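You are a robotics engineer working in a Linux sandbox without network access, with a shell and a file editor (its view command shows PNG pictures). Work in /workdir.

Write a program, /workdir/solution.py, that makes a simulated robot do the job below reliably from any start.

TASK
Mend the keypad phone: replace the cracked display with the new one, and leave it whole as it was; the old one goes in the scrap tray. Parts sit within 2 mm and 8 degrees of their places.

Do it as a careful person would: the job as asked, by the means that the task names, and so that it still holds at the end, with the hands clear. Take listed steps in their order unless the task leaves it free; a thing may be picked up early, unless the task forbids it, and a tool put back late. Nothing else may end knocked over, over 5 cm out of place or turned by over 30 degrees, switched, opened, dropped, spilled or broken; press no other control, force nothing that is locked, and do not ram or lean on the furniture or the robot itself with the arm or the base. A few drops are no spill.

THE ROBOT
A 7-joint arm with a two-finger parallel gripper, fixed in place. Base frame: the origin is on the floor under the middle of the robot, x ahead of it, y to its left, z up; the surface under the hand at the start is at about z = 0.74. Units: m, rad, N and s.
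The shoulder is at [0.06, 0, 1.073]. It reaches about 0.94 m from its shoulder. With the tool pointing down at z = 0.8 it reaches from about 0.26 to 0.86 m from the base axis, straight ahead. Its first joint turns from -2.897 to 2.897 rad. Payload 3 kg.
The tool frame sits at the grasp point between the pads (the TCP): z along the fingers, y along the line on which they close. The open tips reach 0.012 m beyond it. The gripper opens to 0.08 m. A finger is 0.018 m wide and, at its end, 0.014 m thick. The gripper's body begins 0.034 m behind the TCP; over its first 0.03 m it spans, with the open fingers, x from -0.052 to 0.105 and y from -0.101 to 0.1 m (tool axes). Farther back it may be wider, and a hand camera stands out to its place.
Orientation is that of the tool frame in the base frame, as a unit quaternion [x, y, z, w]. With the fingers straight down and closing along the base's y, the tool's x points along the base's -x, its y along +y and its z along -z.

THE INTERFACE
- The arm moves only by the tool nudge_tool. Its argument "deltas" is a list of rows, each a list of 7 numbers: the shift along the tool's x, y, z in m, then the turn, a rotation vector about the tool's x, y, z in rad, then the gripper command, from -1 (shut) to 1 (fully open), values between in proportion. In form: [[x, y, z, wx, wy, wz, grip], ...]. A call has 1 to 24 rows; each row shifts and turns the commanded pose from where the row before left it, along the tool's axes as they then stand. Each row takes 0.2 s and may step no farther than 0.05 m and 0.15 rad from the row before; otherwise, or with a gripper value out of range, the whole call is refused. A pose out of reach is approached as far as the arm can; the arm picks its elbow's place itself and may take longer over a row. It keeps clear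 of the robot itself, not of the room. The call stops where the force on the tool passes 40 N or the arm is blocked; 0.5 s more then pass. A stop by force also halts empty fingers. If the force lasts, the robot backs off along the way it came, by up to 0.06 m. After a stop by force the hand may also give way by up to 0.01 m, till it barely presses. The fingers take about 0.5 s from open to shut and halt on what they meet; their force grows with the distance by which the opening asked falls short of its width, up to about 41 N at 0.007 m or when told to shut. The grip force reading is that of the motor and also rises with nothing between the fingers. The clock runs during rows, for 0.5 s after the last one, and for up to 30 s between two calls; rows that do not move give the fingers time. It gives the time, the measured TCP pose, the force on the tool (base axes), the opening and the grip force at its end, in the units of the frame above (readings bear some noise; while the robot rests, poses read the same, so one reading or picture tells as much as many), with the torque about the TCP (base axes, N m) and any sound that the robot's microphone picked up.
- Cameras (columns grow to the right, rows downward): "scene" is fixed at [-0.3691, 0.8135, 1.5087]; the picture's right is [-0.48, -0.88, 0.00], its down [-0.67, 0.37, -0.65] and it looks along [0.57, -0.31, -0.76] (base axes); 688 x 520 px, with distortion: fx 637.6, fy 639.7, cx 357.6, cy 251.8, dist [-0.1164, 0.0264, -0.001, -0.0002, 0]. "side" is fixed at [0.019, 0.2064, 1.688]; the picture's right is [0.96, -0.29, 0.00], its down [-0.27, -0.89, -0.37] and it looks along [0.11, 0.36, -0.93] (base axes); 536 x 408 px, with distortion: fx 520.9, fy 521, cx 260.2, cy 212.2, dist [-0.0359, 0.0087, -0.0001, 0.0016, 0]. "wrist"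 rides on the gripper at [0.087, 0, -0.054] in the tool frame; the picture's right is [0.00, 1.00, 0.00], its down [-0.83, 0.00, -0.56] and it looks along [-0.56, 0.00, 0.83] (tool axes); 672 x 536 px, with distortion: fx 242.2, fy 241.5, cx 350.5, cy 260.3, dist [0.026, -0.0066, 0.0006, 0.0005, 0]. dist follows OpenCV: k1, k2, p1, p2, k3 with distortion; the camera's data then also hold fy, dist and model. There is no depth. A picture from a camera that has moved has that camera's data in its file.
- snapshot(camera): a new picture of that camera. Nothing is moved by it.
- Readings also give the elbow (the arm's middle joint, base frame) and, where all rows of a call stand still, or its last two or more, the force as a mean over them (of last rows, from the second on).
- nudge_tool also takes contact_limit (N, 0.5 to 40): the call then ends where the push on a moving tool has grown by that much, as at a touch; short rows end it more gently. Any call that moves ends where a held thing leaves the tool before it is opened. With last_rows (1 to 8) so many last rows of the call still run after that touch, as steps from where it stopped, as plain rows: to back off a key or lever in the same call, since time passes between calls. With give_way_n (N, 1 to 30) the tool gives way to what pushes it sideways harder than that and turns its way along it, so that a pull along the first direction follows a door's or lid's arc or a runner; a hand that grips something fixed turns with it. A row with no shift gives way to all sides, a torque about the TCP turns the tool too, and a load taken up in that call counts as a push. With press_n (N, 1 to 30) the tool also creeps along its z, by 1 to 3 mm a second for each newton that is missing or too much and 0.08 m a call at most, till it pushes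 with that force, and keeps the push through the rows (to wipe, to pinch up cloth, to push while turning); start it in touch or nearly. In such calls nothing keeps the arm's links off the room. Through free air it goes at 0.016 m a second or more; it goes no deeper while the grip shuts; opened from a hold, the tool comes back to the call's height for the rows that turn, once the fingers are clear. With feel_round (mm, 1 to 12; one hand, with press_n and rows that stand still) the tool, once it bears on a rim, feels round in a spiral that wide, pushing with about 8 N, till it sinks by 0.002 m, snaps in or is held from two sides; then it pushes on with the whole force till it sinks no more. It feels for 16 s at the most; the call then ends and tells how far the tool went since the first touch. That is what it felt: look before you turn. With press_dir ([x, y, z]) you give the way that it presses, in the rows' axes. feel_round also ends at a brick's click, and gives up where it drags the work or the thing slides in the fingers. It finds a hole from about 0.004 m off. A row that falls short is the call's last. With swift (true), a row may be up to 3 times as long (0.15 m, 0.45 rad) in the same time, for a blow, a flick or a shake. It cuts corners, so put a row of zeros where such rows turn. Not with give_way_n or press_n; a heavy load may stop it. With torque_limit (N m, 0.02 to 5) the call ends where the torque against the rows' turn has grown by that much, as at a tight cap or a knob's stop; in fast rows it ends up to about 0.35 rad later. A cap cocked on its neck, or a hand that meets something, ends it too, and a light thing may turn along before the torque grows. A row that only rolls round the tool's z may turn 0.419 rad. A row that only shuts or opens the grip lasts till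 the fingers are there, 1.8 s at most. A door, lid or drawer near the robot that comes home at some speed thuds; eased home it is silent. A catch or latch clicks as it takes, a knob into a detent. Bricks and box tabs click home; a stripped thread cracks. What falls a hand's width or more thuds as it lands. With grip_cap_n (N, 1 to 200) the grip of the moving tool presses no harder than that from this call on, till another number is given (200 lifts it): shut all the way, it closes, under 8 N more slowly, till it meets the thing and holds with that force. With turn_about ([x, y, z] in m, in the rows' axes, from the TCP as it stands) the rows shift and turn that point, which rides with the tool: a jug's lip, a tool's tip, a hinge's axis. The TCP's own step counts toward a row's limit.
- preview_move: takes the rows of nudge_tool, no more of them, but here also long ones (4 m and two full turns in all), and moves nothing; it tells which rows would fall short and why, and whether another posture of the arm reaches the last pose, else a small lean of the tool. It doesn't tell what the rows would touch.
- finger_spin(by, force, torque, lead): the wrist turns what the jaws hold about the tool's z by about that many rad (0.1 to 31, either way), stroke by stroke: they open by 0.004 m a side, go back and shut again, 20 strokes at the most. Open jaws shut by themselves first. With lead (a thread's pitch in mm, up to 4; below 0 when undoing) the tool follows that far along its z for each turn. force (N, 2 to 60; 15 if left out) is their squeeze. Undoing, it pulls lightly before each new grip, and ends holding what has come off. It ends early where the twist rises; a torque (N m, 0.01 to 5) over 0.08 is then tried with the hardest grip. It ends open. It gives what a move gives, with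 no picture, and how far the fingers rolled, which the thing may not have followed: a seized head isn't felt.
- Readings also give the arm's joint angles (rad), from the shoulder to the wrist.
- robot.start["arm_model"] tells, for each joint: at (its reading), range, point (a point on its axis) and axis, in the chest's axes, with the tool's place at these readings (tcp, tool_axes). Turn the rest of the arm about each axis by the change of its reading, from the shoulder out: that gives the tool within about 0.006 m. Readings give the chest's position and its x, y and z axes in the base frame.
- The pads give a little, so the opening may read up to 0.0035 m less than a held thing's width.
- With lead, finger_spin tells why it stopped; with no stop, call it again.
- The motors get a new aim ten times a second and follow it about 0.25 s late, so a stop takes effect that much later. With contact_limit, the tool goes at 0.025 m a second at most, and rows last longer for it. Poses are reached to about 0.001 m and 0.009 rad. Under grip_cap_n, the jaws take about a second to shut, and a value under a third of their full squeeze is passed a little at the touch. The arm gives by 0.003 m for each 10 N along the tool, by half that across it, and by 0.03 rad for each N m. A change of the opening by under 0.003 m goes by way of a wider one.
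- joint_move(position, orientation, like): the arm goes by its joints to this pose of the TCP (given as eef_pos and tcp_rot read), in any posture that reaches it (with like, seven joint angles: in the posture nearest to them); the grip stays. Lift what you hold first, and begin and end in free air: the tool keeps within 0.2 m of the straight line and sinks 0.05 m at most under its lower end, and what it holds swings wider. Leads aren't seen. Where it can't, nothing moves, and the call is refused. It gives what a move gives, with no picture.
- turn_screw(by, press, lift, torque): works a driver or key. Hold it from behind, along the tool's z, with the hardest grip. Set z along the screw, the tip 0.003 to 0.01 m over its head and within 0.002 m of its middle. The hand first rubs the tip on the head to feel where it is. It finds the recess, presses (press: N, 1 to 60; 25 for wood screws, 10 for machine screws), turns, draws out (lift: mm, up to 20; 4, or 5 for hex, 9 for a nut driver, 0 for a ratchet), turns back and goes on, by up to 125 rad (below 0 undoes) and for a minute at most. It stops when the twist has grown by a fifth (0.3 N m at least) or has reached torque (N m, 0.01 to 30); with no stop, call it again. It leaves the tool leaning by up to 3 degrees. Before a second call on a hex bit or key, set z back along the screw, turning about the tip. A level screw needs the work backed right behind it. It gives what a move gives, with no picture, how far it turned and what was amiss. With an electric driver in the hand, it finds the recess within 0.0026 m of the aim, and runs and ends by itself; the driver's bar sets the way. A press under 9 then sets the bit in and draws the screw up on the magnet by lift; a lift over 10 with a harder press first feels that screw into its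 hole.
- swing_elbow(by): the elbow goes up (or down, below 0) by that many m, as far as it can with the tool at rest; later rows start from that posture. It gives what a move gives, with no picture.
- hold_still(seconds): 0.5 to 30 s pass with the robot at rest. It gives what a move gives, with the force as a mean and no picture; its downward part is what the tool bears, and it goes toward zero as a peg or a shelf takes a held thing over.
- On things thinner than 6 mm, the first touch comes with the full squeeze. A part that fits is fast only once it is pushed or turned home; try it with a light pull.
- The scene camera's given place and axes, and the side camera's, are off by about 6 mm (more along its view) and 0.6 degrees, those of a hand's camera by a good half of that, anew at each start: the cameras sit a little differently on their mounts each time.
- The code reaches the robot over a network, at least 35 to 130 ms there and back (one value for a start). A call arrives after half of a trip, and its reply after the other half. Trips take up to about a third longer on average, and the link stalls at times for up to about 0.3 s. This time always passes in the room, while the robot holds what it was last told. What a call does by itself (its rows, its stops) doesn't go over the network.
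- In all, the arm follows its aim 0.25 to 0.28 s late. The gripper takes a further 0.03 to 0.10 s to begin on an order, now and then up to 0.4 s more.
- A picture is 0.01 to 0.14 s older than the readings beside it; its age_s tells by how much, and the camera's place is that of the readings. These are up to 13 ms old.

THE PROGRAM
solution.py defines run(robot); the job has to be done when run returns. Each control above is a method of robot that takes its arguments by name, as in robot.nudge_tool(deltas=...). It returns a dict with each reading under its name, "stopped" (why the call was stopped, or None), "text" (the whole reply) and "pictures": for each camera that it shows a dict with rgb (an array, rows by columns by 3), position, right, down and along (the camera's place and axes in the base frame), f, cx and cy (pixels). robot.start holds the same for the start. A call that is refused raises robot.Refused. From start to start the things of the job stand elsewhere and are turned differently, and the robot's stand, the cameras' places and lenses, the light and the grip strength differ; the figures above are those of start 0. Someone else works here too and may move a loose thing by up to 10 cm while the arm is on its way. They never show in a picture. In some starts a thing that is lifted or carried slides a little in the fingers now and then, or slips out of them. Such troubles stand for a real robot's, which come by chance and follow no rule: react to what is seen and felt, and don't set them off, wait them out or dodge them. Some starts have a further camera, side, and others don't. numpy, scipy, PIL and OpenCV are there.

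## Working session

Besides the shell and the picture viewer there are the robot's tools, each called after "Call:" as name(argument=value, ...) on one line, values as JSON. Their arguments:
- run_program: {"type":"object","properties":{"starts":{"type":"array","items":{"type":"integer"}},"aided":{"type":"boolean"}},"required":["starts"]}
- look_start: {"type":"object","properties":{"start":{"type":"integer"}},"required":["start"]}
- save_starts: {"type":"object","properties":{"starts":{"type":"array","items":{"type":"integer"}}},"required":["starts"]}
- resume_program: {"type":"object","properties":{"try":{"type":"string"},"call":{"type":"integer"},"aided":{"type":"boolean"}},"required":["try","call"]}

Start 0 reads:
time_s: 0.0
eef_pos: [-0.1232, 0.4693, 1.0291]
tcp_rot: [0.0, 1.0, 0.0, 0.0]
contact_force: [0.3, 0.1, -0.2]
ft_torque: [0.01, -0.01, 0.02]
opening: 0.0799
gripper_force: 0.1
joint angles: [1.435, -0.093, 0.503, 2.279, 0.056, 0.944, 1.902]
elbow: [0.025, 0.0481, 1.3946]
chest position: [0.0001, 0.0001, 1.073]
chest axes: [[1.0, -0.0004, 0.0], [0.0004, 1.0, 0.0], [0.0, 0.0, 1.0]]
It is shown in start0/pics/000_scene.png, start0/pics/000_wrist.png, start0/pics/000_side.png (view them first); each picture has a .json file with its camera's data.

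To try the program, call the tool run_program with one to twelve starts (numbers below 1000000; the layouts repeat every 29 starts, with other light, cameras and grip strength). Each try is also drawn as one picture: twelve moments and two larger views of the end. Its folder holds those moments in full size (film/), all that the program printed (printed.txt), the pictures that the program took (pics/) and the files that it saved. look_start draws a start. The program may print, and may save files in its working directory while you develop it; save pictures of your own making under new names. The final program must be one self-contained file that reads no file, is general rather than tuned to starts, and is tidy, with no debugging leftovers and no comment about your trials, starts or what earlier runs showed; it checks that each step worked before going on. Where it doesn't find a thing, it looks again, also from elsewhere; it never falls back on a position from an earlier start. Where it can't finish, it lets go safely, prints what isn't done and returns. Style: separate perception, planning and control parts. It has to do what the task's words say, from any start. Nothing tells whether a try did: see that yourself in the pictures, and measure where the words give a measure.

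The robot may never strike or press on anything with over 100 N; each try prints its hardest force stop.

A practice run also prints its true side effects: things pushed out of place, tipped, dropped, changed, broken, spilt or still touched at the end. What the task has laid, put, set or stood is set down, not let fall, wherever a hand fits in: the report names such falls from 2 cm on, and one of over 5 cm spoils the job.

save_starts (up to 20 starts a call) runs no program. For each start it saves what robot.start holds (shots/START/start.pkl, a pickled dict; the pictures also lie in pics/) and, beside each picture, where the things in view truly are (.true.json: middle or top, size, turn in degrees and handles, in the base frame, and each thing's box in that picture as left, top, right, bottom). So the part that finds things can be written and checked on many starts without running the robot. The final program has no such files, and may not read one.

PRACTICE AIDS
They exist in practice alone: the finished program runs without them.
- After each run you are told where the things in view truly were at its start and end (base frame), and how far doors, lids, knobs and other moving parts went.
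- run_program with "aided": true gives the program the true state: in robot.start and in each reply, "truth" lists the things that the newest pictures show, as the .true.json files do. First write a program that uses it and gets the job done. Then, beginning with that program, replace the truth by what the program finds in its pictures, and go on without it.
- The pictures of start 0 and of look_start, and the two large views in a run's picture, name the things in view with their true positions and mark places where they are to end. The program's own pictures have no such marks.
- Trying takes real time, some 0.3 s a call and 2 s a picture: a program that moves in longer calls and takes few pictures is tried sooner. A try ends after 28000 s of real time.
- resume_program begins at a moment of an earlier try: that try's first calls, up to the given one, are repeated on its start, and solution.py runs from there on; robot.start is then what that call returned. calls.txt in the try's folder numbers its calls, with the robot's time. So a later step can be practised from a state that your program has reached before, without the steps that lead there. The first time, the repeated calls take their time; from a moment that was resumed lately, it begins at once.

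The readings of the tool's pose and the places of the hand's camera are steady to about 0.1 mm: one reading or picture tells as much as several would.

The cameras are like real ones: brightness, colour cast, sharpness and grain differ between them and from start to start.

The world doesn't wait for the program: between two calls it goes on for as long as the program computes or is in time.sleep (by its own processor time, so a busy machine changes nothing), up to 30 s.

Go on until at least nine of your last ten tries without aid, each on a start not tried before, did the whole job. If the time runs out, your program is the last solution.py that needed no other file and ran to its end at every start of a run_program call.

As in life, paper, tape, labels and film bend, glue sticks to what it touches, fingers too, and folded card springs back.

```bash
cd /workdir; ls -laR . | head -50; for f in start0/pics/*.json; do echo $f; cat $f; echo; done; nproc; python3 -c "import cv2, scipy, numpy; print(cv2.__version__, scipy.__version__, numpy.__version__)"
```

```text
.:
total 16
drwxr-xr-x  4 agent agent 4096 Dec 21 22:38 .
drwxr-xr-x 22 root  root  4096 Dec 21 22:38 ..
drwxr-xr-x  2 agent agent 4096 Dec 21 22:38 pics
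drwxr-xr-x  3 agent agent 4096 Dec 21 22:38 start0

./pics:
total 8
drwxr-xr-x 2 agent agent 4096 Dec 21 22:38 .
drwxr-xr-x 4 agent agent 4096 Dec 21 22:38 ..

./start0:
total 12
drwxr-xr-x 3 agent agent 4096 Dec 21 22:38 .
drwxr-xr-x 4 agent agent 4096 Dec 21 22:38 ..
drwxr-xr-x 2 agent agent 4096 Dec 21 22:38 pics

./start0/pics:
total 1208
drwxr-xr-x 2 agent agent   4096 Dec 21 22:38 .
drwxr-xr-x 3 agent agent   4096 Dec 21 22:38 ..
-rw-r--r-- 1 agent agent    279 Jan  1  1970 000_scene.json
-rw-r--r-- 1 agent agent 477318 Jan  1  1970 000_scene.png
-rw-r--r-- 1 agent agent    275 Jan  1  1970 000_side.json
-rw-r--r-- 1 agent agent 281457 Jan  1  1970 000_side.png
-rw-r--r-- 1 agent agent    275 Jan  1  1970 000_wrist.json
-rw-r--r-- 1 agent agent 450903 Jan  1  1970 000_wrist.png
start0/pics/000_scene.json
{"position": [-0.3691, 0.8135, 1.5087], "right": [-0.4784, -0.8782, 0.0], "down": [-0.6707, 0.3654, -0.6455], "along": [0.5669, -0.3088, -0.7638], "f": 637.6, "cx": 357.6, "cy": 251.8, "fy": 639.7, "dist": [-0.1164, 0.0264, -0.001, -0.0002, 0], "model": "radial", "age_s": 0.088}
start0/pics/000_side.json
{"position": [0.019, 0.2064, 1.688], "right": [0.9575, -0.2885, 0.0], "down": [-0.2676, -0.8883, -0.3733], "along": [0.1077, 0.3574, -0.9277], "f": 520.9, "cx": 260.2, "cy": 212.2, "fy": 521.0, "dist": [-0.0359, 0.0087, -0.0001, 0.0016, 0], "model": "radial", "age_s": 0.071}
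start0/pics/000_wrist.json
{"position": [-0.2095, 0.4698, 1.0826], "right": [0.0019, 1.0, -0.0015], "down": [0.8265, -0.0007, 0.5628], "along": [0.5628, -0.0023, -0.8265], "f": 242.2, "cx": 350.5, "cy": 260.3, "fy": 241.5, "dist": [0.026, -0.0066, 0.0006, 0.0005, 0], "model": "radial", "age_s": 0.073}
2
4.12.0 1.16.1 2.3.5
```

View /workdir/start0/pics/000_scene.png

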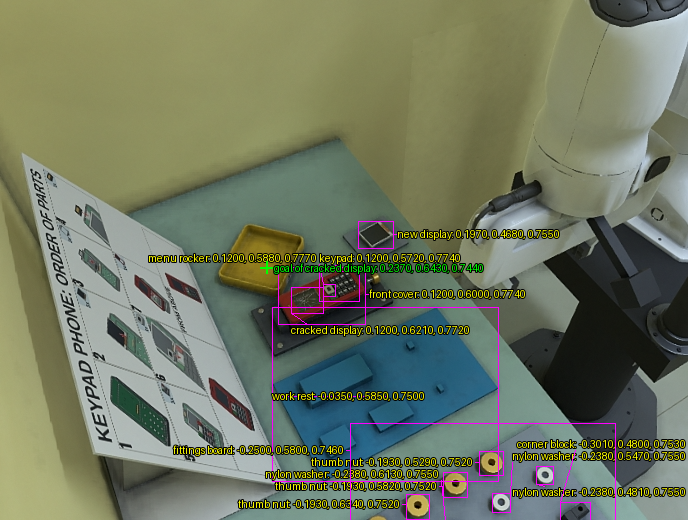

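View /workdir/start0/pics/000_wrist.png

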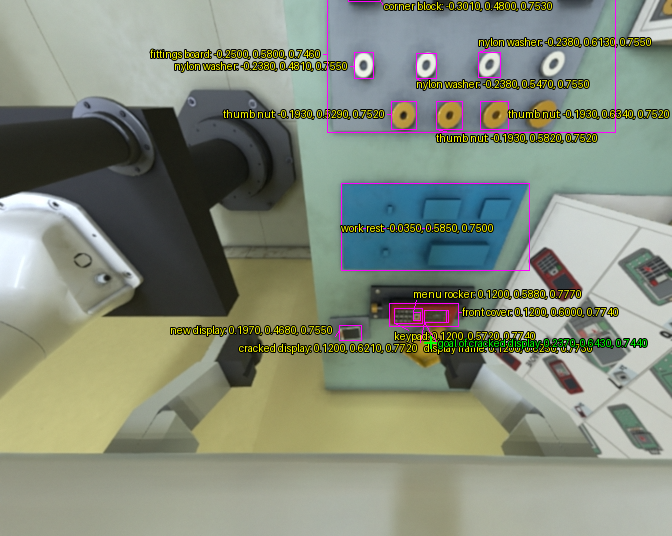

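View /workdir/start0/pics/000_side.png

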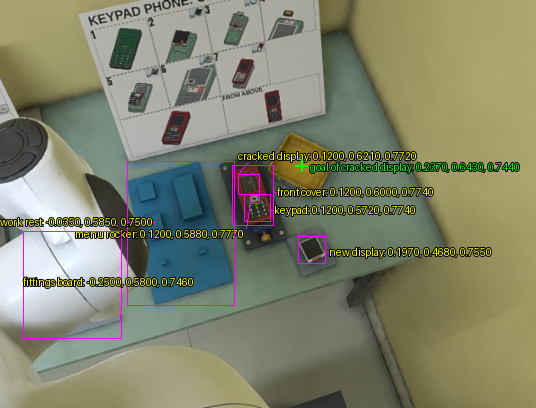

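Call:
save_starts(starts=[0,1,2,3,4,5,6,7,8,9,10,11,12,13,14])

```text
shots/0: start.pkl, pics/000_scene.true.json, pics/000_wrist.true.json, pics/000_side.true.json
shots/1: start.pkl, pics/000_scene.true.json, pics/000_wrist.true.json, pics/000_side.true.json
shots/2: start.pkl, pics/000_scene.true.json, pics/000_wrist.true.json, pics/000_side.true.json
shots/3: start.pkl, pics/000_scene.true.json, pics/000_wrist.true.json, pics/000_side.true.json
shots/4: start.pkl, pics/000_scene.true.json, pics/000_wrist.true.json, pics/000_side.true.json
shots/5: start.pkl, pics/000_scene.true.json, pics/000_wrist.true.json, pics/000_side.true.json
shots/6: start.pkl, pics/000_scene.true.json, pics/000_wrist.true.json, pics/000_side.true.json
shots/7: start.pkl, pics/000_scene.true.json, pics/000_wrist.true.json, pics/000_side.true.json
shots/8: start.pkl, pics/000_scene.true.json, pics/000_wrist.true.json, pics/000_side.true.json
shots/9: start.pkl, pics/000_scene.true.json, pics/000_wrist.true.json, pics/000_side.true.json
shots/10: start.pkl, pics/000_scene.true.json, pics/000_wrist.true.json, pics/000_side.true.json
shots/11: start.pkl, pics/000_scene.true.json, pics/000_wrist.true.json, pics/000_side.true.json
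shots/12: start.pkl, pics/000_scene.true.json, pics/000_wrist.true.json, pics/000_side.true.json
shots/13: start.pkl, pics/000_scene.true.json, pics/000_wrist.true.json, pics/000_side.true.json
shots/14: start.pkl, pics/000_scene.true.json, pics/000_wrist.true.json, pics/000_side.true.json
```

```bash
cd /workdir; ls -R shots | head -40; cat shots/0/pics/*.true.json
```

```text
shots:
0
1
10
11
12
13
14
2
3
4
5
6
7
8
9

shots/0:
pics
start.pkl

shots/0/pics:
000_scene.json
000_scene.png
000_scene.true.json
000_side.json
000_side.png
000_side.true.json
000_wrist.json
000_wrist.png
000_wrist.true.json

shots/1:
pics
start.pkl

shots/1/pics:
000_scene.json
000_scene.png
000_scene.true.json
{"time_s": 0.0, "things": [{"name": "new display", "centre": [0.197, 0.468, 0.755], "size": [0.036, 0.042, 0.004], "yaw": 8.0, "tilt": 0, "foot_top_z": [0.753, 0.757], "box": [358, 221, 393, 248]}, {"name": "keypad", "centre": [0.12, 0.572, 0.774], "size": [0.04, 0.049, 0.008], "yaw": 0.0, "tilt": 0, "foot_top_z": [0.77, 0.778], "box": [319, 271, 359, 301]}, {"name": "menu rocker", "centre": [0.12, 0.588, 0.777], "size": [0.015, 0.012, 0.005], "yaw": 0.0, "tilt": 0, "foot_top_z": [0.775, 0.78], "box": [323, 284, 335, 296]}, {"name": "display frame", "centre": [0.12, 0.625, 0.773], "size": [0.039, 0.06, 0.005], "yaw": 0.0, "tilt": 0, "foot_top_z": [0.77, 0.775]}, {"name": "front cover", "centre": [0.12, 0.6, 0.774], "size": [0.05, 0.116, 0.008], "yaw": 0.0, "tilt": 0, "foot_top_z": [0.77, 0.778], "box": [278, 267, 365, 324]}, {"name": "cracked display", "centre": [0.12, 0.621, 0.772], "size": [0.036, 0.042, 0.004], "yaw": 0.0, "tilt": 0, "foot_top_z": [0.77, 0.774], "box": [291, 287, 323, 313]}, {"name": "scrap", "top": [0.237, 0.643, 0.744], "size": [0.104, 0.094], "yaw": -46.0}, {"name":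 "thumb nut", "centre": [-0.193, 0.529, 0.752], "size": [0.027, 0.027, 0.014], "yaw": 180.0, "tilt": 0, "foot_top_z": [0.745, 0.759], "box": [479, 451, 503, 475]}, {"name": "nylon washer", "centre": [-0.238, 0.481, 0.755], "size": [0.02, 0.02, 0.004], "yaw": 0.0, "tilt": 0, "foot_top_z": [0.753, 0.757], "box": [536, 466, 553, 484]}, {"name": "thumb nut", "centre": [-0.193, 0.582, 0.752], "size": [0.027, 0.027, 0.014], "yaw": 180.0, "tilt": 0, "foot_top_z": [0.745, 0.759], "box": [443, 472, 467, 497]}, {"name": "nylon washer", "centre": [-0.238, 0.547, 0.755], "size": [0.02, 0.02, 0.004], "yaw": 0.0, "tilt": 0, "foot_top_z": [0.753, 0.757], "box": [492, 493, 510, 512]}, {"name": "work rest", "centre": [-0.035, 0.585, 0.75], "size": [0.15, 0.26, 0.02], "yaw": 0.0, "tilt": 0, "foot_top_z": [0.74, 0.759], "box": [272, 307, 498, 481]}, {"name": "corner block", "centre": [-0.301, 0.48, 0.753], "size": [0.029, 0.029, 0.017], "yaw": 0.0, "tilt": 0, "foot_top_z": [0.745, 0.762], "box": [560, 502, 590, 528]}, {"name": "thumb nut", "centre": [-0.193, 0.634, 0.752], "size": [0.027, 0.027, 0.014], "yaw": 180.0, "tilt": 0, "foot_top_z": [0.745, 0.759], "box": [406, 494, 429, 519]}, {"name": "nylon washer", "centre": [-0.238, 0.613, 0.755], "size": [0.02, 0.02, 0.004], "yaw": 0.0, "tilt": 0, "foot_top_z": [0.753, 0.757], "box": [445, 521, 463, 531]}, {"name": "fittings board", "centre": [-0.25, 0.58, 0.746], "size": [0.15, 0.27, 0.013], "yaw": 0.0, "tilt": 0, "foot_top_z": [0.74, 0.753], "box": [350, 423, 615, 531]}]}{"time_s": 0.0, "things": [{"name": "new display", "centre": [0.197, 0.468, 0.755], "size": [0.036, 0.042, 0.004], "yaw": 8.0, "tilt": 0, "foot_top_z": [0.753, 0.757], "box": [298, 236, 325, 263]}, {"name": "keypad", "centre": [0.12, 0.572, 0.774], "size": [0.04, 0.049, 0.008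], "yaw": 0.0, "tilt": 0, "foot_top_z": [0.77, 0.778], "box": [244, 194, 270, 221]}, {"name": "menu rocker", "centre": [0.12, 0.588, 0.777], "size": [0.015, 0.012, 0.005], "yaw": 0.0, "tilt": 0, "foot_top_z": [0.775, 0.78], "box": [250, 195, 259, 203]}, {"name": "display frame", "centre": [0.12, 0.625, 0.773], "size": [0.039, 0.06, 0.005], "yaw": 0.0, "tilt": 0, "foot_top_z": [0.77, 0.775]}, {"name": "front cover", "centre": [0.12, 0.6, 0.774], "size": [0.05, 0.116, 0.008], "yaw": 0.0, "tilt": 0, "foot_top_z": [0.77, 0.778], "box": [232, 165, 273, 225]}, {"name": "cracked display", "centre": [0.12, 0.621, 0.772], "size": [0.036, 0.042, 0.004], "yaw": 0.0, "tilt": 0, "foot_top_z": [0.77, 0.774], "box": [238, 174, 259, 194]}, {"name": "scrap", "top": [0.237, 0.643, 0.744], "size": [0.104, 0.094], "yaw": -46.0}, {"name": "thumb nut", "centre": [-0.193, 0.529, 0.752], "size": [0.027, 0.027, 0.014], "yaw": 180.0, "tilt": 0, "foot_top_z": [0.745, 0.759]}, {"name": "nylon washer", "centre": [-0.238, 0.481, 0.755], "size": [0.02, 0.02, 0.004], "yaw": 0.0, "tilt": 0, "foot_top_z": [0.753, 0.757]}, {"name": "thumb nut", "centre": [-0.193, 0.582, 0.752], "size": [0.027, 0.027, 0.014], "yaw": 180.0, "tilt": 0, "foot_top_z": [0.745, 0.759]}, {"name": "nylon washer", "centre": [-0.238, 0.547, 0.755], "size": [0.02, 0.02, 0.004], "yaw": 0.0, "tilt": 0, "foot_top_z": [0.753, 0.757]}, {"name": "work rest", "centre": [-0.035, 0.585, 0.75], "size": [0.15, 0.26, 0.02], "yaw": 0.0, "tilt": 0, "foot_top_z": [0.74, 0.759], "box": [127, 161, 234, 305]}, {"name": "corner block", "centre": [-0.301, 0.48, 0.753], "size": [0.029, 0.029, 0.017], "yaw": 0.0, "tilt": 0, "foot_top_z": [0.745, 0.762]}, {"name": "thumb nut", "centre": [-0.193, 0.634, 0.752], "size": [0.027, 0.027, 0.014], "yaw": 180.0, "tilt":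 0, "foot_top_z": [0.745, 0.759]}, {"name": "nylon washer", "centre": [-0.238, 0.613, 0.755], "size": [0.02, 0.02, 0.004], "yaw": 0.0, "tilt": 0, "foot_top_z": [0.753, 0.757]}, {"name": "fittings board", "centre": [-0.25, 0.58, 0.746], "size": [0.15, 0.27, 0.013], "yaw": 0.0, "tilt": 0, "foot_top_z": [0.74, 0.753], "box": [23, 231, 121, 338]}]}{"time_s": 0.0, "things": [{"name": "new display", "centre": [0.197, 0.468, 0.755], "size": [0.036, 0.042, 0.004], "yaw": 8.0, "tilt": 0, "foot_top_z": [0.753, 0.757], "box": [339, 325, 361, 340]}, {"name": "keypad", "centre": [0.12, 0.572, 0.774], "size": [0.04, 0.049, 0.008], "yaw": 0.0, "tilt": 0, "foot_top_z": [0.77, 0.778], "box": [394, 308, 422, 323]}, {"name": "menu rocker", "centre": [0.12, 0.588, 0.777], "size": [0.015, 0.012, 0.005], "yaw": 0.0, "tilt": 0, "foot_top_z": [0.775, 0.78], "box": [413, 312, 420, 320]}, {"name": "display frame", "centre": [0.12, 0.625, 0.773], "size": [0.039, 0.06, 0.005], "yaw": 0.0, "tilt": 0, "foot_top_z": [0.77, 0.775], "box": [424, 310, 448, 322]}, {"name": "front cover", "centre": [0.12, 0.6, 0.774], "size": [0.05, 0.116, 0.008], "yaw": 0.0, "tilt": 0, "foot_top_z": [0.77, 0.778], "box": [389, 303, 458, 326]}, {"name": "cracked display", "centre": [0.12, 0.621, 0.772], "size": [0.036, 0.042, 0.004], "yaw": 0.0, "tilt": 0, "foot_top_z": [0.77, 0.774], "box": [424, 310, 446, 322]}, {"name": "scrap", "top": [0.237, 0.643, 0.744], "size": [0.104, 0.094], "yaw": -46.0}, {"name": "thumb nut", "centre": [-0.193, 0.529, 0.752], "size": [0.027, 0.027, 0.014], "yaw": 180.0, "tilt": 0, "foot_top_z": [0.745, 0.759], "box": [391, 101, 416, 129]}, {"name": "nylon washer", "centre": [-0.238, 0.481, 0.755], "size": [0.02, 0.02, 0.004], "yaw": 0.0, "tilt": 0, "foot_top_z": [0.753, 0.757], "box": [354, 52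, 373, 78]}, {"name": "thumb nut", "centre": [-0.193, 0.582, 0.752], "size": [0.027, 0.027, 0.014], "yaw": 180.0, "tilt": 0, "foot_top_z": [0.745, 0.759], "box": [436, 101, 462, 129]}, {"name": "nylon washer", "centre": [-0.238, 0.547, 0.755], "size": [0.02, 0.02, 0.004], "yaw": 0.0, "tilt": 0, "foot_top_z": [0.753, 0.757], "box": [416, 53, 436, 78]}, {"name": "work rest", "centre": [-0.035, 0.585, 0.75], "size": [0.15, 0.26, 0.02], "yaw": 0.0, "tilt": 0, "foot_top_z": [0.74, 0.759], "box": [341, 183, 529, 270]}, {"name": "corner block", "centre": [-0.301, 0.48, 0.753], "size": [0.029, 0.029, 0.017], "yaw": 0.0, "tilt": 0, "foot_top_z": [0.745, 0.762], "box": [348, -22, 380, 1]}, {"name": "thumb nut", "centre": [-0.193, 0.634, 0.752], "size": [0.027, 0.027, 0.014], "yaw": 180.0, "tilt": 0, "foot_top_z": [0.745, 0.759], "box": [480, 101, 508, 129]}, {"name": "nylon washer", "centre": [-0.238, 0.613, 0.755], "size": [0.02, 0.02, 0.004], "yaw": 0.0, "tilt": 0, "foot_top_z": [0.753, 0.757], "box": [478, 52, 500, 77]}, {"name": "fittings board", "centre": [-0.25, 0.58, 0.746], "size": [0.15, 0.27, 0.013], "yaw": 0.0, "tilt": 0, "foot_top_z": [0.74, 0.753], "box": [327, -22, 615, 132]}]}
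```

Call:
save_starts(starts=[15,16,17,18,19,20,21,22,23,24,25,26,27,28])

```text
shots/15: start.pkl, pics/000_scene.true.json, pics/000_wrist.true.json, pics/000_side.true.json
shots/16: start.pkl, pics/000_scene.true.json, pics/000_wrist.true.json, pics/000_side.true.json
shots/17: start.pkl, pics/000_scene.true.json, pics/000_wrist.true.json, pics/000_side.true.json
shots/18: start.pkl, pics/000_scene.true.json, pics/000_wrist.true.json, pics/000_side.true.json
shots/19: start.pkl, pics/000_scene.true.json, pics/000_wrist.true.json, pics/000_side.true.json
shots/20: start.pkl, pics/000_scene.true.json, pics/000_wrist.true.json, pics/000_side.true.json
shots/21: start.pkl, pics/000_scene.true.json, pics/000_wrist.true.json, pics/000_side.true.json
shots/22: start.pkl, pics/000_scene.true.json, pics/000_wrist.true.json, pics/000_side.true.json
shots/23: start.pkl, pics/000_scene.true.json, pics/000_wrist.true.json, pics/000_side.true.json
shots/24: start.pkl, pics/000_scene.true.json, pics/000_wrist.true.json, pics/000_side.true.json
shots/25: start.pkl, pics/000_scene.true.json, pics/000_wrist.true.json, pics/000_side.true.json
shots/26: start.pkl, pics/000_scene.true.json, pics/000_wrist.true.json, pics/000_side.true.json
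shots/27: start.pkl, pics/000_scene.true.json, pics/000_wrist.true.json, pics/000_side.true.json
shots/28: start.pkl, pics/000_scene.true.json, pics/000_wrist.true.json, pics/000_side.true.json
```

```bash
cd /workdir; cat > summ.py <<'E'
import pickle, json, glob, numpy as np, os
for s in range(29):
    if not os.path.exists(f'shots/{s}/start.pkl'): continue
    d=pickle.load(open(f'shots/{s}/start.pkl','rb'))
    if s==0:
        for k,v in d.items():
            if k!='pictures': print(k,v)
        print({k:(v if k!='rgb' else v.shape) for k,v in d['pictures']['wrist'].items()})
    T={}
    for f in glob.glob(f'shots/{s}/pics/*.true.json'):
        for t in json.load(open(f))['things']: T[t['name']]=t
    print(s, np.round(d['eef_pos'],3), np.round(d['tcp_rot'],2), list(d['pictures']))
    for n in ['front cover','new display','work rest','scrap']:
        t=T.get(n)
        if t: print('    ',n,t.get('centre',t.get('top')),t['size'],t['yaw'])
    print('    ',[n for n in T if n not in ['front cover','new display','work rest','scrap']])
E
python3 summ.py
```

```text
stopped None
text time_s: 0.0
eef_pos: [-0.1232, 0.4693, 1.0291]
tcp_rot: [0.0, 1.0, 0.0, 0.0]
contact_force: [0.3, 0.1, -0.2]
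ft_torque: [0.01, -0.01, 0.02]
opening: 0.0799
gripper_force: 0.1
joint angles: [1.435, -0.093, 0.503, 2.279, 0.056, 0.944, 1.902]
elbow: [0.025, 0.0481, 1.3946]
chest position: [0.0001, 0.0001, 1.073]
chest axes: [[1.0, -0.0004, 0.0], [0.0004, 1.0, 0.0], [0.0, 0.0, 1.0]]
time_s 0.0
eef_pos [-0.1232, 0.4693, 1.0291]
tcp_rot [0.0, 1.0, 0.0, 0.0]
contact_force [0.3, 0.1, -0.2]
ft_torque [0.01, -0.01, 0.02]
opening 0.0799
gripper_force 0.1
joint angles [1.435, -0.093, 0.503, 2.279, 0.056, 0.944, 1.902]
elbow [0.025, 0.0481, 1.3946]
chest position [0.0001, 0.0001, 1.073]
chest axes [[1.0, -0.0004, 0.0], [0.0004, 1.0, 0.0], [0.0, 0.0, 1.0]]
arm_model {'at': [1.43431, -0.0932, 0.50178, 2.2794, 0.05533, 0.94492, 1.90223], 'range': [[-2.86234, 2.86234], [-1.72788, 1.72788], [-2.86234, 2.86234], [0.10472, 3.03687], [-2.86234, 2.86234], [-0.57596, 3.12414], [-3.64774, 2.07694]], 'point': [[0.06, 0.0, 0.0], [0.06, 0.0, 0.0], [0.056, -0.0291, 0.3146], [0.0265, 0.0476, 0.3214], [-0.0947, 0.386, 0.1631], [-0.0947, 0.386, 0.1631], [-0.1233, 0.4692, 0.0561]], 'axis': [[0.0, 0.0, 1.0], [-0.9907, 0.1361, 0.0], [-0.0127, -0.0922, 0.9957], [-0.9337, -0.3552, -0.0448], [-0.2634, 0.7663, -0.586], [-0.9457, -0.325, 0.0001], [0.0, -0.0002, -1.0]], 'slides': [False, False, False, False, False, False, False], 'tcp': [-0.1233, 0.4692, -0.0439], 'tool_axes': [[-1.0, 0.0004, 0.0], [0.0004, 1.0, -0.0002], [0.0, -0.0002, -1.0]]}
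{'position': array([-0.2095,  0.4698,  1.0826]), 'right': array([ 0.0019,  1.    , -0.0015]), 'down': array([ 8.265e-01, -7.000e-04,  5.628e-01]), 'along': array([ 0.5628, -0.0023, -0.8265]), 'f': 242.2, 'cx': 350.5, 'cy': 260.3, 'fy': 241.5, 'dist': array([ 0.026 , -0.0066,  0.0006,  0.0005,  0.    ]), 'model': 'radial', 'age_s': 0.073, 'rgb': (536, 672, 3)}
0 [-0.123  0.469  1.029] [0. 1. 0. 0.] ['scene', 'wrist', 'side']
     front cover [0.12, 0.6, 0.774] [0.05, 0.116, 0.008] 0.0
     new display [0.197, 0.468, 0.755] [0.036, 0.042, 0.004] 8.0
     work rest [-0.035, 0.585, 0.75] [0.15, 0.26, 0.02] 0.0
     scrap [0.237, 0.643, 0.744] [0.104, 0.094] -46.0
     ['keypad', 'menu rocker', 'display frame', 'cracked display', 'thumb nut', 'nylon washer', 'corner block', 'fittings board']
1 [ 0.399 -0.06   1.019] [0. 1. 0. 0.] ['scene', 'wrist', 'side']
     front cover [0.45, -0.42, 0.774] [0.05, 0.116, 0.008] -90.0
     new display [0.32, -0.545, 0.755] [0.036, 0.042, 0.004] -98.0
     scrap [0.505, -0.575, 0.744] [0.104, 0.094] -90.0
     ['keypad', 'menu rocker', 'display frame', 'cracked display', 'nylon washer', 'thumb nut', 'corner block', 'fittings board']
2 [0.225 0.389 1.086] [0. 1. 0. 0.] ['scene', 'wrist', 'side']
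     front cover [0.27, 0.55, 0.774] [0.05, 0.116, 0.008] 0.0
     new display [0.457, 0.488, 0.755] [0.036, 0.042, 0.004] -6.0
     work rest [0.115, 0.535, 0.75] [0.15, 0.26, 0.02] 0.0
     scrap [0.425, 0.605, 0.744] [0.104, 0.094] 0.0
     ['keypad', 'menu rocker', 'display frame', 'cracked display', 'display rest', 'thumb nut', 'scrap tray']
3 [0.351 0.335 1.073] [0. 1. 0. 0.] ['scene', 'wrist', 'side']
     front cover [0.47, 0.5, 0.774] [0.05, 0.116, 0.008] 0.0
     new display [0.656, 0.428, 0.755] [0.036, 0.042, 0.004] 33.0
     work rest [0.315, 0.485, 0.75] [0.15, 0.26, 0.02] 0.0
     scrap [0.587, 0.567, 0.744] [0.104, 0.094] 173.0
     ['keypad', 'menu rocker', 'display frame', 'cracked display', 'thumb nut', 'nylon washer', 'fittings board', 'corner block']
4 [ 0.482 -0.006  1.064] [0. 1. 0. 0.] ['scene', 'wrist', 'side']
     front cover [0.57, 0.45, 0.774] [0.05, 0.116, 0.008] 0.0
     new display [0.69, 0.336, 0.755] [0.036, 0.042, 0.004] 24.0
     scrap [0.694, 0.488, 0.744] [0.104, 0.094] 114.0
     ['keypad', 'menu rocker', 'display frame', 'cracked display']
5 [0.367 0.394 1.03 ] [0. 1. 0. 0.] ['scene', 'wrist', 'side']
     front cover [0.57, 0.45, 0.774] [0.05, 0.116, 0.008] 0.0
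     new display [0.702, 0.387, 0.755] [0.036, 0.042, 0.004] 19.0
     work rest [0.415, 0.435, 0.75] [0.15, 0.26, 0.02] 0.0
     scrap [0.725, 0.505, 0.744] [0.104, 0.094] 0.0
     ['keypad', 'menu rocker', 'display frame', 'cracked display', 'thumb nut', 'nylon washer', 'fittings board']
6 [0.474 0.106 1.012] [0. 1. 0. 0.] ['scene', 'wrist', 'side']
     front cover [0.57, 0.45, 0.774] [0.05, 0.116, 0.008] 0.0
     new display [0.666, 0.347, 0.755] [0.036, 0.042, 0.004] 26.0
     work rest [0.415, 0.435, 0.75] [0.15, 0.26, 0.02] 0.0
     scrap [0.725, 0.505, 0.744] [0.104, 0.094] 0.0
     ['keypad', 'menu rocker', 'display frame', 'cracked display', 'display rest', 'nylon washer', 'thumb nut']
7 [0.255 0.488 1.025] [0. 1. 0. 0.] ['scene', 'wrist', 'side']
     front cover [0.52, 0.45, 0.774] [0.05, 0.116, 0.008] 0.0
     new display [0.664, 0.336, 0.755] [0.036, 0.042, 0.004] -5.0
     work rest [0.365, 0.435, 0.75] [0.15, 0.26, 0.02] 0.0
     scrap [0.675, 0.505, 0.744] [0.104, 0.094] 0.0
     ['keypad', 'menu rocker', 'display frame', 'cracked display', 'thumb nut', 'nylon washer', 'fittings board']
8 [ 0.494 -0.005  1.01 ] [0. 1. 0. 0.] ['scene', 'wrist', 'side']
     front cover [0.52, 0.5, 0.774] [0.05, 0.116, 0.008] 0.0
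     new display [0.665, 0.418, 0.755] [0.036, 0.042, 0.004] 13.0
     scrap [0.675, 0.555, 0.744] [0.104, 0.094] 0.0
     ['keypad', 'menu rocker', 'cracked display']
9 [0.495 0.057 1.068] [0. 1. 0. 0.] ['scene', 'wrist', 'side']
     front cover [0.52, 0.55, 0.774] [0.05, 0.116, 0.008] 0.0
     new display [0.643, 0.42, 0.755] [0.036, 0.042, 0.004] 14.0
     scrap [0.675, 0.605, 0.744] [0.104, 0.094] 0.0
     ['keypad', 'menu rocker', 'display frame', 'cracked display']
10 [0.392 0.323 1.048] [0. 1. 0. 0.] ['scene', 'wrist', 'side']
     front cover [0.12, 0.7, 0.774] [0.05, 0.116, 0.008] 0.0
     new display [0.289, 0.592, 0.755] [0.036, 0.042, 0.004] 15.0
     scrap [0.275, 0.755, 0.744] [0.104, 0.094] 0.0
     ['keypad', 'menu rocker', 'display frame', 'cracked display', 'display rest']
11 [0.401 0.17  1.079] [0. 1. 0. 0.] ['scene', 'wrist', 'side']
     front cover [0.52, 0.55, 0.774] [0.05, 0.116, 0.008] 0.0
     new display [0.634, 0.434, 0.755] [0.036, 0.042, 0.004] 33.0
     scrap [0.643, 0.593, 0.744] [0.104, 0.094] -54.0
     ['keypad', 'menu rocker', 'display frame', 'cracked display']
12 [0.357 0.431 1.042] [0. 1. 0. 0.] ['scene', 'wrist', 'side']
     front cover [0.47, 0.55, 0.774] [0.05, 0.116, 0.008] 0.0
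     new display [0.632, 0.434, 0.755] [0.036, 0.042, 0.004] -14.0
     work rest [0.315, 0.535, 0.75] [0.15, 0.26, 0.02] 0.0
     scrap [0.613, 0.59, 0.744] [0.104, 0.094] 106.0
     ['keypad', 'menu rocker', 'display frame', 'cracked display', 'thumb nut', 'nylon washer', 'display rest', 'fittings board', 'corner block', 'scrap tray', 'keypad phone leaflet']
13 [0.152 0.4   1.056] [0. 1. 0. 0.] ['scene', 'wrist', 'side']
     front cover [0.52, 0.5, 0.774] [0.05, 0.116, 0.008] 0.0
     new display [0.632, 0.38, 0.755] [0.036, 0.042, 0.004] -29.0
     scrap [0.675, 0.555, 0.744] [0.104, 0.094] 0.0
     ['keypad', 'menu rocker', 'cracked display', 'nylon washer', 'corner block', 'thumb nut', 'fittings board']
14 [0.346 0.312 1.099] [0. 1. 0. 0.] ['scene', 'wrist', 'side']
     front cover [0.47, 0.45, 0.774] [0.05, 0.116, 0.008] 0.0
     new display [0.546, 0.319, 0.755] [0.036, 0.042, 0.004] 13.0
     work rest [0.315, 0.435, 0.75] [0.15, 0.26, 0.02] 0.0
     scrap [0.586, 0.495, 0.744] [0.104, 0.094] 122.0
     ['keypad', 'menu rocker', 'display frame', 'cracked display', 'thumb nut', 'display rest', 'nylon washer', 'fittings board']
15 [0.471 0.249 1.028] [0. 1. 0. 0.] ['scene', 'wrist', 'side']
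     front cover [0.47, 0.5, 0.774] [0.05, 0.116, 0.008] 0.0
     new display [0.664, 0.416, 0.755] [0.036, 0.042, 0.004] -28.0
     work rest [0.315, 0.485, 0.75] [0.15, 0.26, 0.02] 0.0
     scrap [0.625, 0.555, 0.744] [0.104, 0.094] 0.0
     ['keypad', 'menu rocker', 'display frame', 'cracked display', 'display rest', 'scrap tray']
16 [-0.053  0.407  1.006] [0. 1. 0. 0.] ['scene', 'wrist', 'side']
     front cover [0.27, 0.65, 0.774] [0.05, 0.116, 0.008] 0.0
     new display [0.39, 0.58, 0.755] [0.036, 0.042, 0.004] -27.0
     scrap [0.425, 0.705, 0.744] [0.104, 0.094] 0.0
     ['keypad', 'menu rocker', 'display frame', 'cracked display', 'nylon washer', 'corner block', 'thumb nut', 'fittings board']
17 [0.398 0.277 1.053] [0. 1. 0. 0.] ['scene', 'wrist', 'side']
     front cover [0.47, 0.55, 0.774] [0.05, 0.116, 0.008] 0.0
     new display [0.646, 0.466, 0.755] [0.036, 0.042, 0.004] 2.0
     work rest [0.315, 0.535, 0.75] [0.15, 0.26, 0.02] 0.0
     scrap [0.625, 0.605, 0.744] [0.104, 0.094] 0.0
     ['keypad', 'menu rocker', 'display frame', 'cracked display', 'thumb nut', 'display rest', 'nylon washer']
18 [0.373 0.31  1.039] [0. 1. 0. 0.] ['scene', 'wrist', 'side']
     front cover [0.37, 0.55, 0.774] [0.05, 0.116, 0.008] 0.0
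     new display [0.453, 0.474, 0.755] [0.036, 0.042, 0.004] 7.0
     work rest [0.215, 0.535, 0.75] [0.15, 0.26, 0.02] 0.0
     scrap [0.525, 0.605, 0.744] [0.104, 0.094] 0.0
     ['keypad', 'menu rocker', 'display frame', 'cracked display', 'display rest', 'scrap tray']
19 [-0.03   0.417  1.103] [0. 1. 0. 0.] ['scene', 'wrist', 'side']
     front cover [0.37, 0.5, 0.774] [0.05, 0.116, 0.008] 0.0
     new display [0.553, 0.402, 0.755] [0.036, 0.042, 0.004] 26.0
     scrap [0.525, 0.555, 0.744] [0.104, 0.094] 0.0
     ['keypad', 'menu rocker', 'cracked display', 'corner block', 'nylon washer', 'thumb nut', 'fittings board']
20 [0.39  0.038 1.07 ] [0. 1. 0. 0.] ['scene', 'wrist', 'side']
     front cover [0.47, 0.55, 0.774] [0.05, 0.116, 0.008] 0.0
     new display [0.61, 0.418, 0.755] [0.036, 0.042, 0.004] 6.0
     scrap [0.625, 0.605, 0.744] [0.104, 0.094] 0.0
     ['keypad', 'menu rocker', 'display frame', 'cracked display']
21 [0.428 0.157 1.087] [0. 1. 0. 0.] ['scene', 'wrist', 'side']
     front cover [0.27, 0.55, 0.774] [0.05, 0.116, 0.008] 0.0
     new display [0.522, 0.586, 0.755] [0.036, 0.042, 0.004] -1.0
     scrap [0.38, 0.597, 0.744] [0.104, 0.094] -100.0
     ['keypad', 'menu rocker', 'display frame', 'cracked display']
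22 [0.492 0.088 1.063] [ 0.  1. -0.  0.] ['scene', 'wrist', 'side']
     front cover [0.42, 0.45, 0.774] [0.05, 0.116, 0.008] 0.0
     new display [0.576, 0.388, 0.755] [0.036, 0.042, 0.004] 24.0
     scrap [0.575, 0.505, 0.744] [0.104, 0.094] 0.0
     ['keypad', 'menu rocker', 'display frame', 'cracked display', 'display rest']
23 [0.12  0.391 1.086] [0. 1. 0. 0.] ['scene', 'wrist', 'side']
     front cover [0.57, 0.55, 0.774] [0.05, 0.116, 0.008] 0.0
     new display [0.679, 0.434, 0.755] [0.036, 0.042, 0.004] 36.0
     scrap [0.687, 0.605, 0.744] [0.104, 0.094] -146.0
     ['keypad', 'menu rocker', 'display frame', 'cracked display', 'corner block', 'nylon washer', 'pressure plate', 'thumb nut', 'fittings board']
24 [0.396 0.28  1.071] [0. 1. 0. 0.] ['scene', 'wrist', 'side']
     front cover [0.22, 0.6, 0.774] [0.05, 0.116, 0.008] 0.0
     new display [0.318, 0.465, 0.755] [0.036, 0.042, 0.004] -9.0
     scrap [0.332, 0.649, 0.744] [0.104, 0.094] -63.0
     ['keypad', 'menu rocker', 'cracked display', 'display rest']
25 [0.298 0.371 1.001] [0. 1. 0. 0.] ['scene', 'wrist', 'side']
     front cover [0.651, 0.339, 0.774] [0.05, 0.116, 0.008] -45.0
     new display [0.674, 0.192, 0.755] [0.036, 0.042, 0.004] -8.0
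     work rest [0.53, 0.438, 0.75] [0.15, 0.26, 0.02] -45.0
     scrap [0.799, 0.269, 0.744] [0.104, 0.094] -45.0
     ['keypad', 'menu rocker', 'display frame', 'cracked display', 'nylon washer', 'thumb nut', 'corner block', 'fittings board']
26 [0.172 0.424 1.049] [0. 1. 0. 0.] ['scene', 'wrist', 'side']
     front cover [0.42, 0.45, 0.774] [0.05, 0.116, 0.008] 0.0
     new display [0.548, 0.341, 0.755] [0.036, 0.042, 0.004] -23.0
     work rest [0.265, 0.435, 0.75] [0.15, 0.26, 0.02] 0.0
     scrap [0.562, 0.493, 0.744] [0.104, 0.094] 161.0
     ['keypad', 'menu rocker', 'cracked display', 'thumb nut', 'nylon washer', 'fittings board']
27 [0.248 0.364 1.002] [0. 1. 0. 0.] ['scene', 'wrist', 'side']
     front cover [0.42, 0.5, 0.774] [0.05, 0.116, 0.008] 0.0
     new display [0.542, 0.403, 0.755] [0.036, 0.042, 0.004] -8.0
     work rest [0.265, 0.485, 0.75] [0.15, 0.26, 0.02] 0.0
     scrap [0.561, 0.532, 0.744] [0.104, 0.094] -167.0
     ['keypad', 'menu rocker', 'display frame', 'cracked display', 'thumb nut', 'nylon washer', 'fittings board', 'display rest', 'corner block']
28 [0.354 0.332 1.04 ] [0. 1. 0. 0.] ['scene', 'wrist', 'side']
     front cover [0.58, 0.41, 0.774] [0.05, 0.116, 0.008] -45.0
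     new display [0.614, 0.251, 0.755] [0.036, 0.042, 0.004] -41.0
     work rest [0.46, 0.509, 0.75] [0.15, 0.26, 0.02] -45.0
     scrap [0.728, 0.339, 0.744] [0.104, 0.094] -45.0
     ['keypad', 'menu rocker', 'display frame', 'cracked display', 'thumb nut', 'nylon washer', 'display rest', 'corner block', 'fittings board']
```

```bash
cd /workdir; mkdir -p v; cat > mont.py <<'E'
import sys, cv2, numpy as np
def montage(files, cols, out, scale=1.0):
    ims=[cv2.imread(f) if isinstance(f,str) else f for f in files]
    ims=[cv2.resize(i,None,fx=scale,fy=scale,interpolation=cv2.INTER_AREA if scale<1 else cv2.INTER_CUBIC) for i in ims]
    h=max(i.shape[0] for i in ims); w=max(i.shape[1] for i in ims)
    rows=(len(ims)+cols-1)//cols
    M=np.zeros((rows*h,cols*w,3),np.uint8)
    for k,i in enumerate(ims):
        M[(k//cols)*h:(k//cols)*h+i.shape[0],(k%cols)*w:(k%cols)*w+i.shape[1]]=i
    cv2.imwrite(out,M)
if __name__=='__main__':
    montage(sys.argv[4:],int(sys.argv[2]),sys.argv[1],float(sys.argv[3]))
E
python3 mont.py v/scenes1.png 4 0.7 $(for s in 1 2 3 4 5 6 7 8 9 10 11 12; do echo shots/$s/pics/000_scene.png; done)
python3 - <<'E'
import cv2
i=cv2.imread('/workdir/shots/0/pics/000_scene.png')
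cv2.imwrite('/workdir/v/a.png',cv2.resize(i[140:520,0:520],None,fx=3,fy=3,interpolation=cv2.INTER_CUBIC))
E
```

```text
(no output)
```

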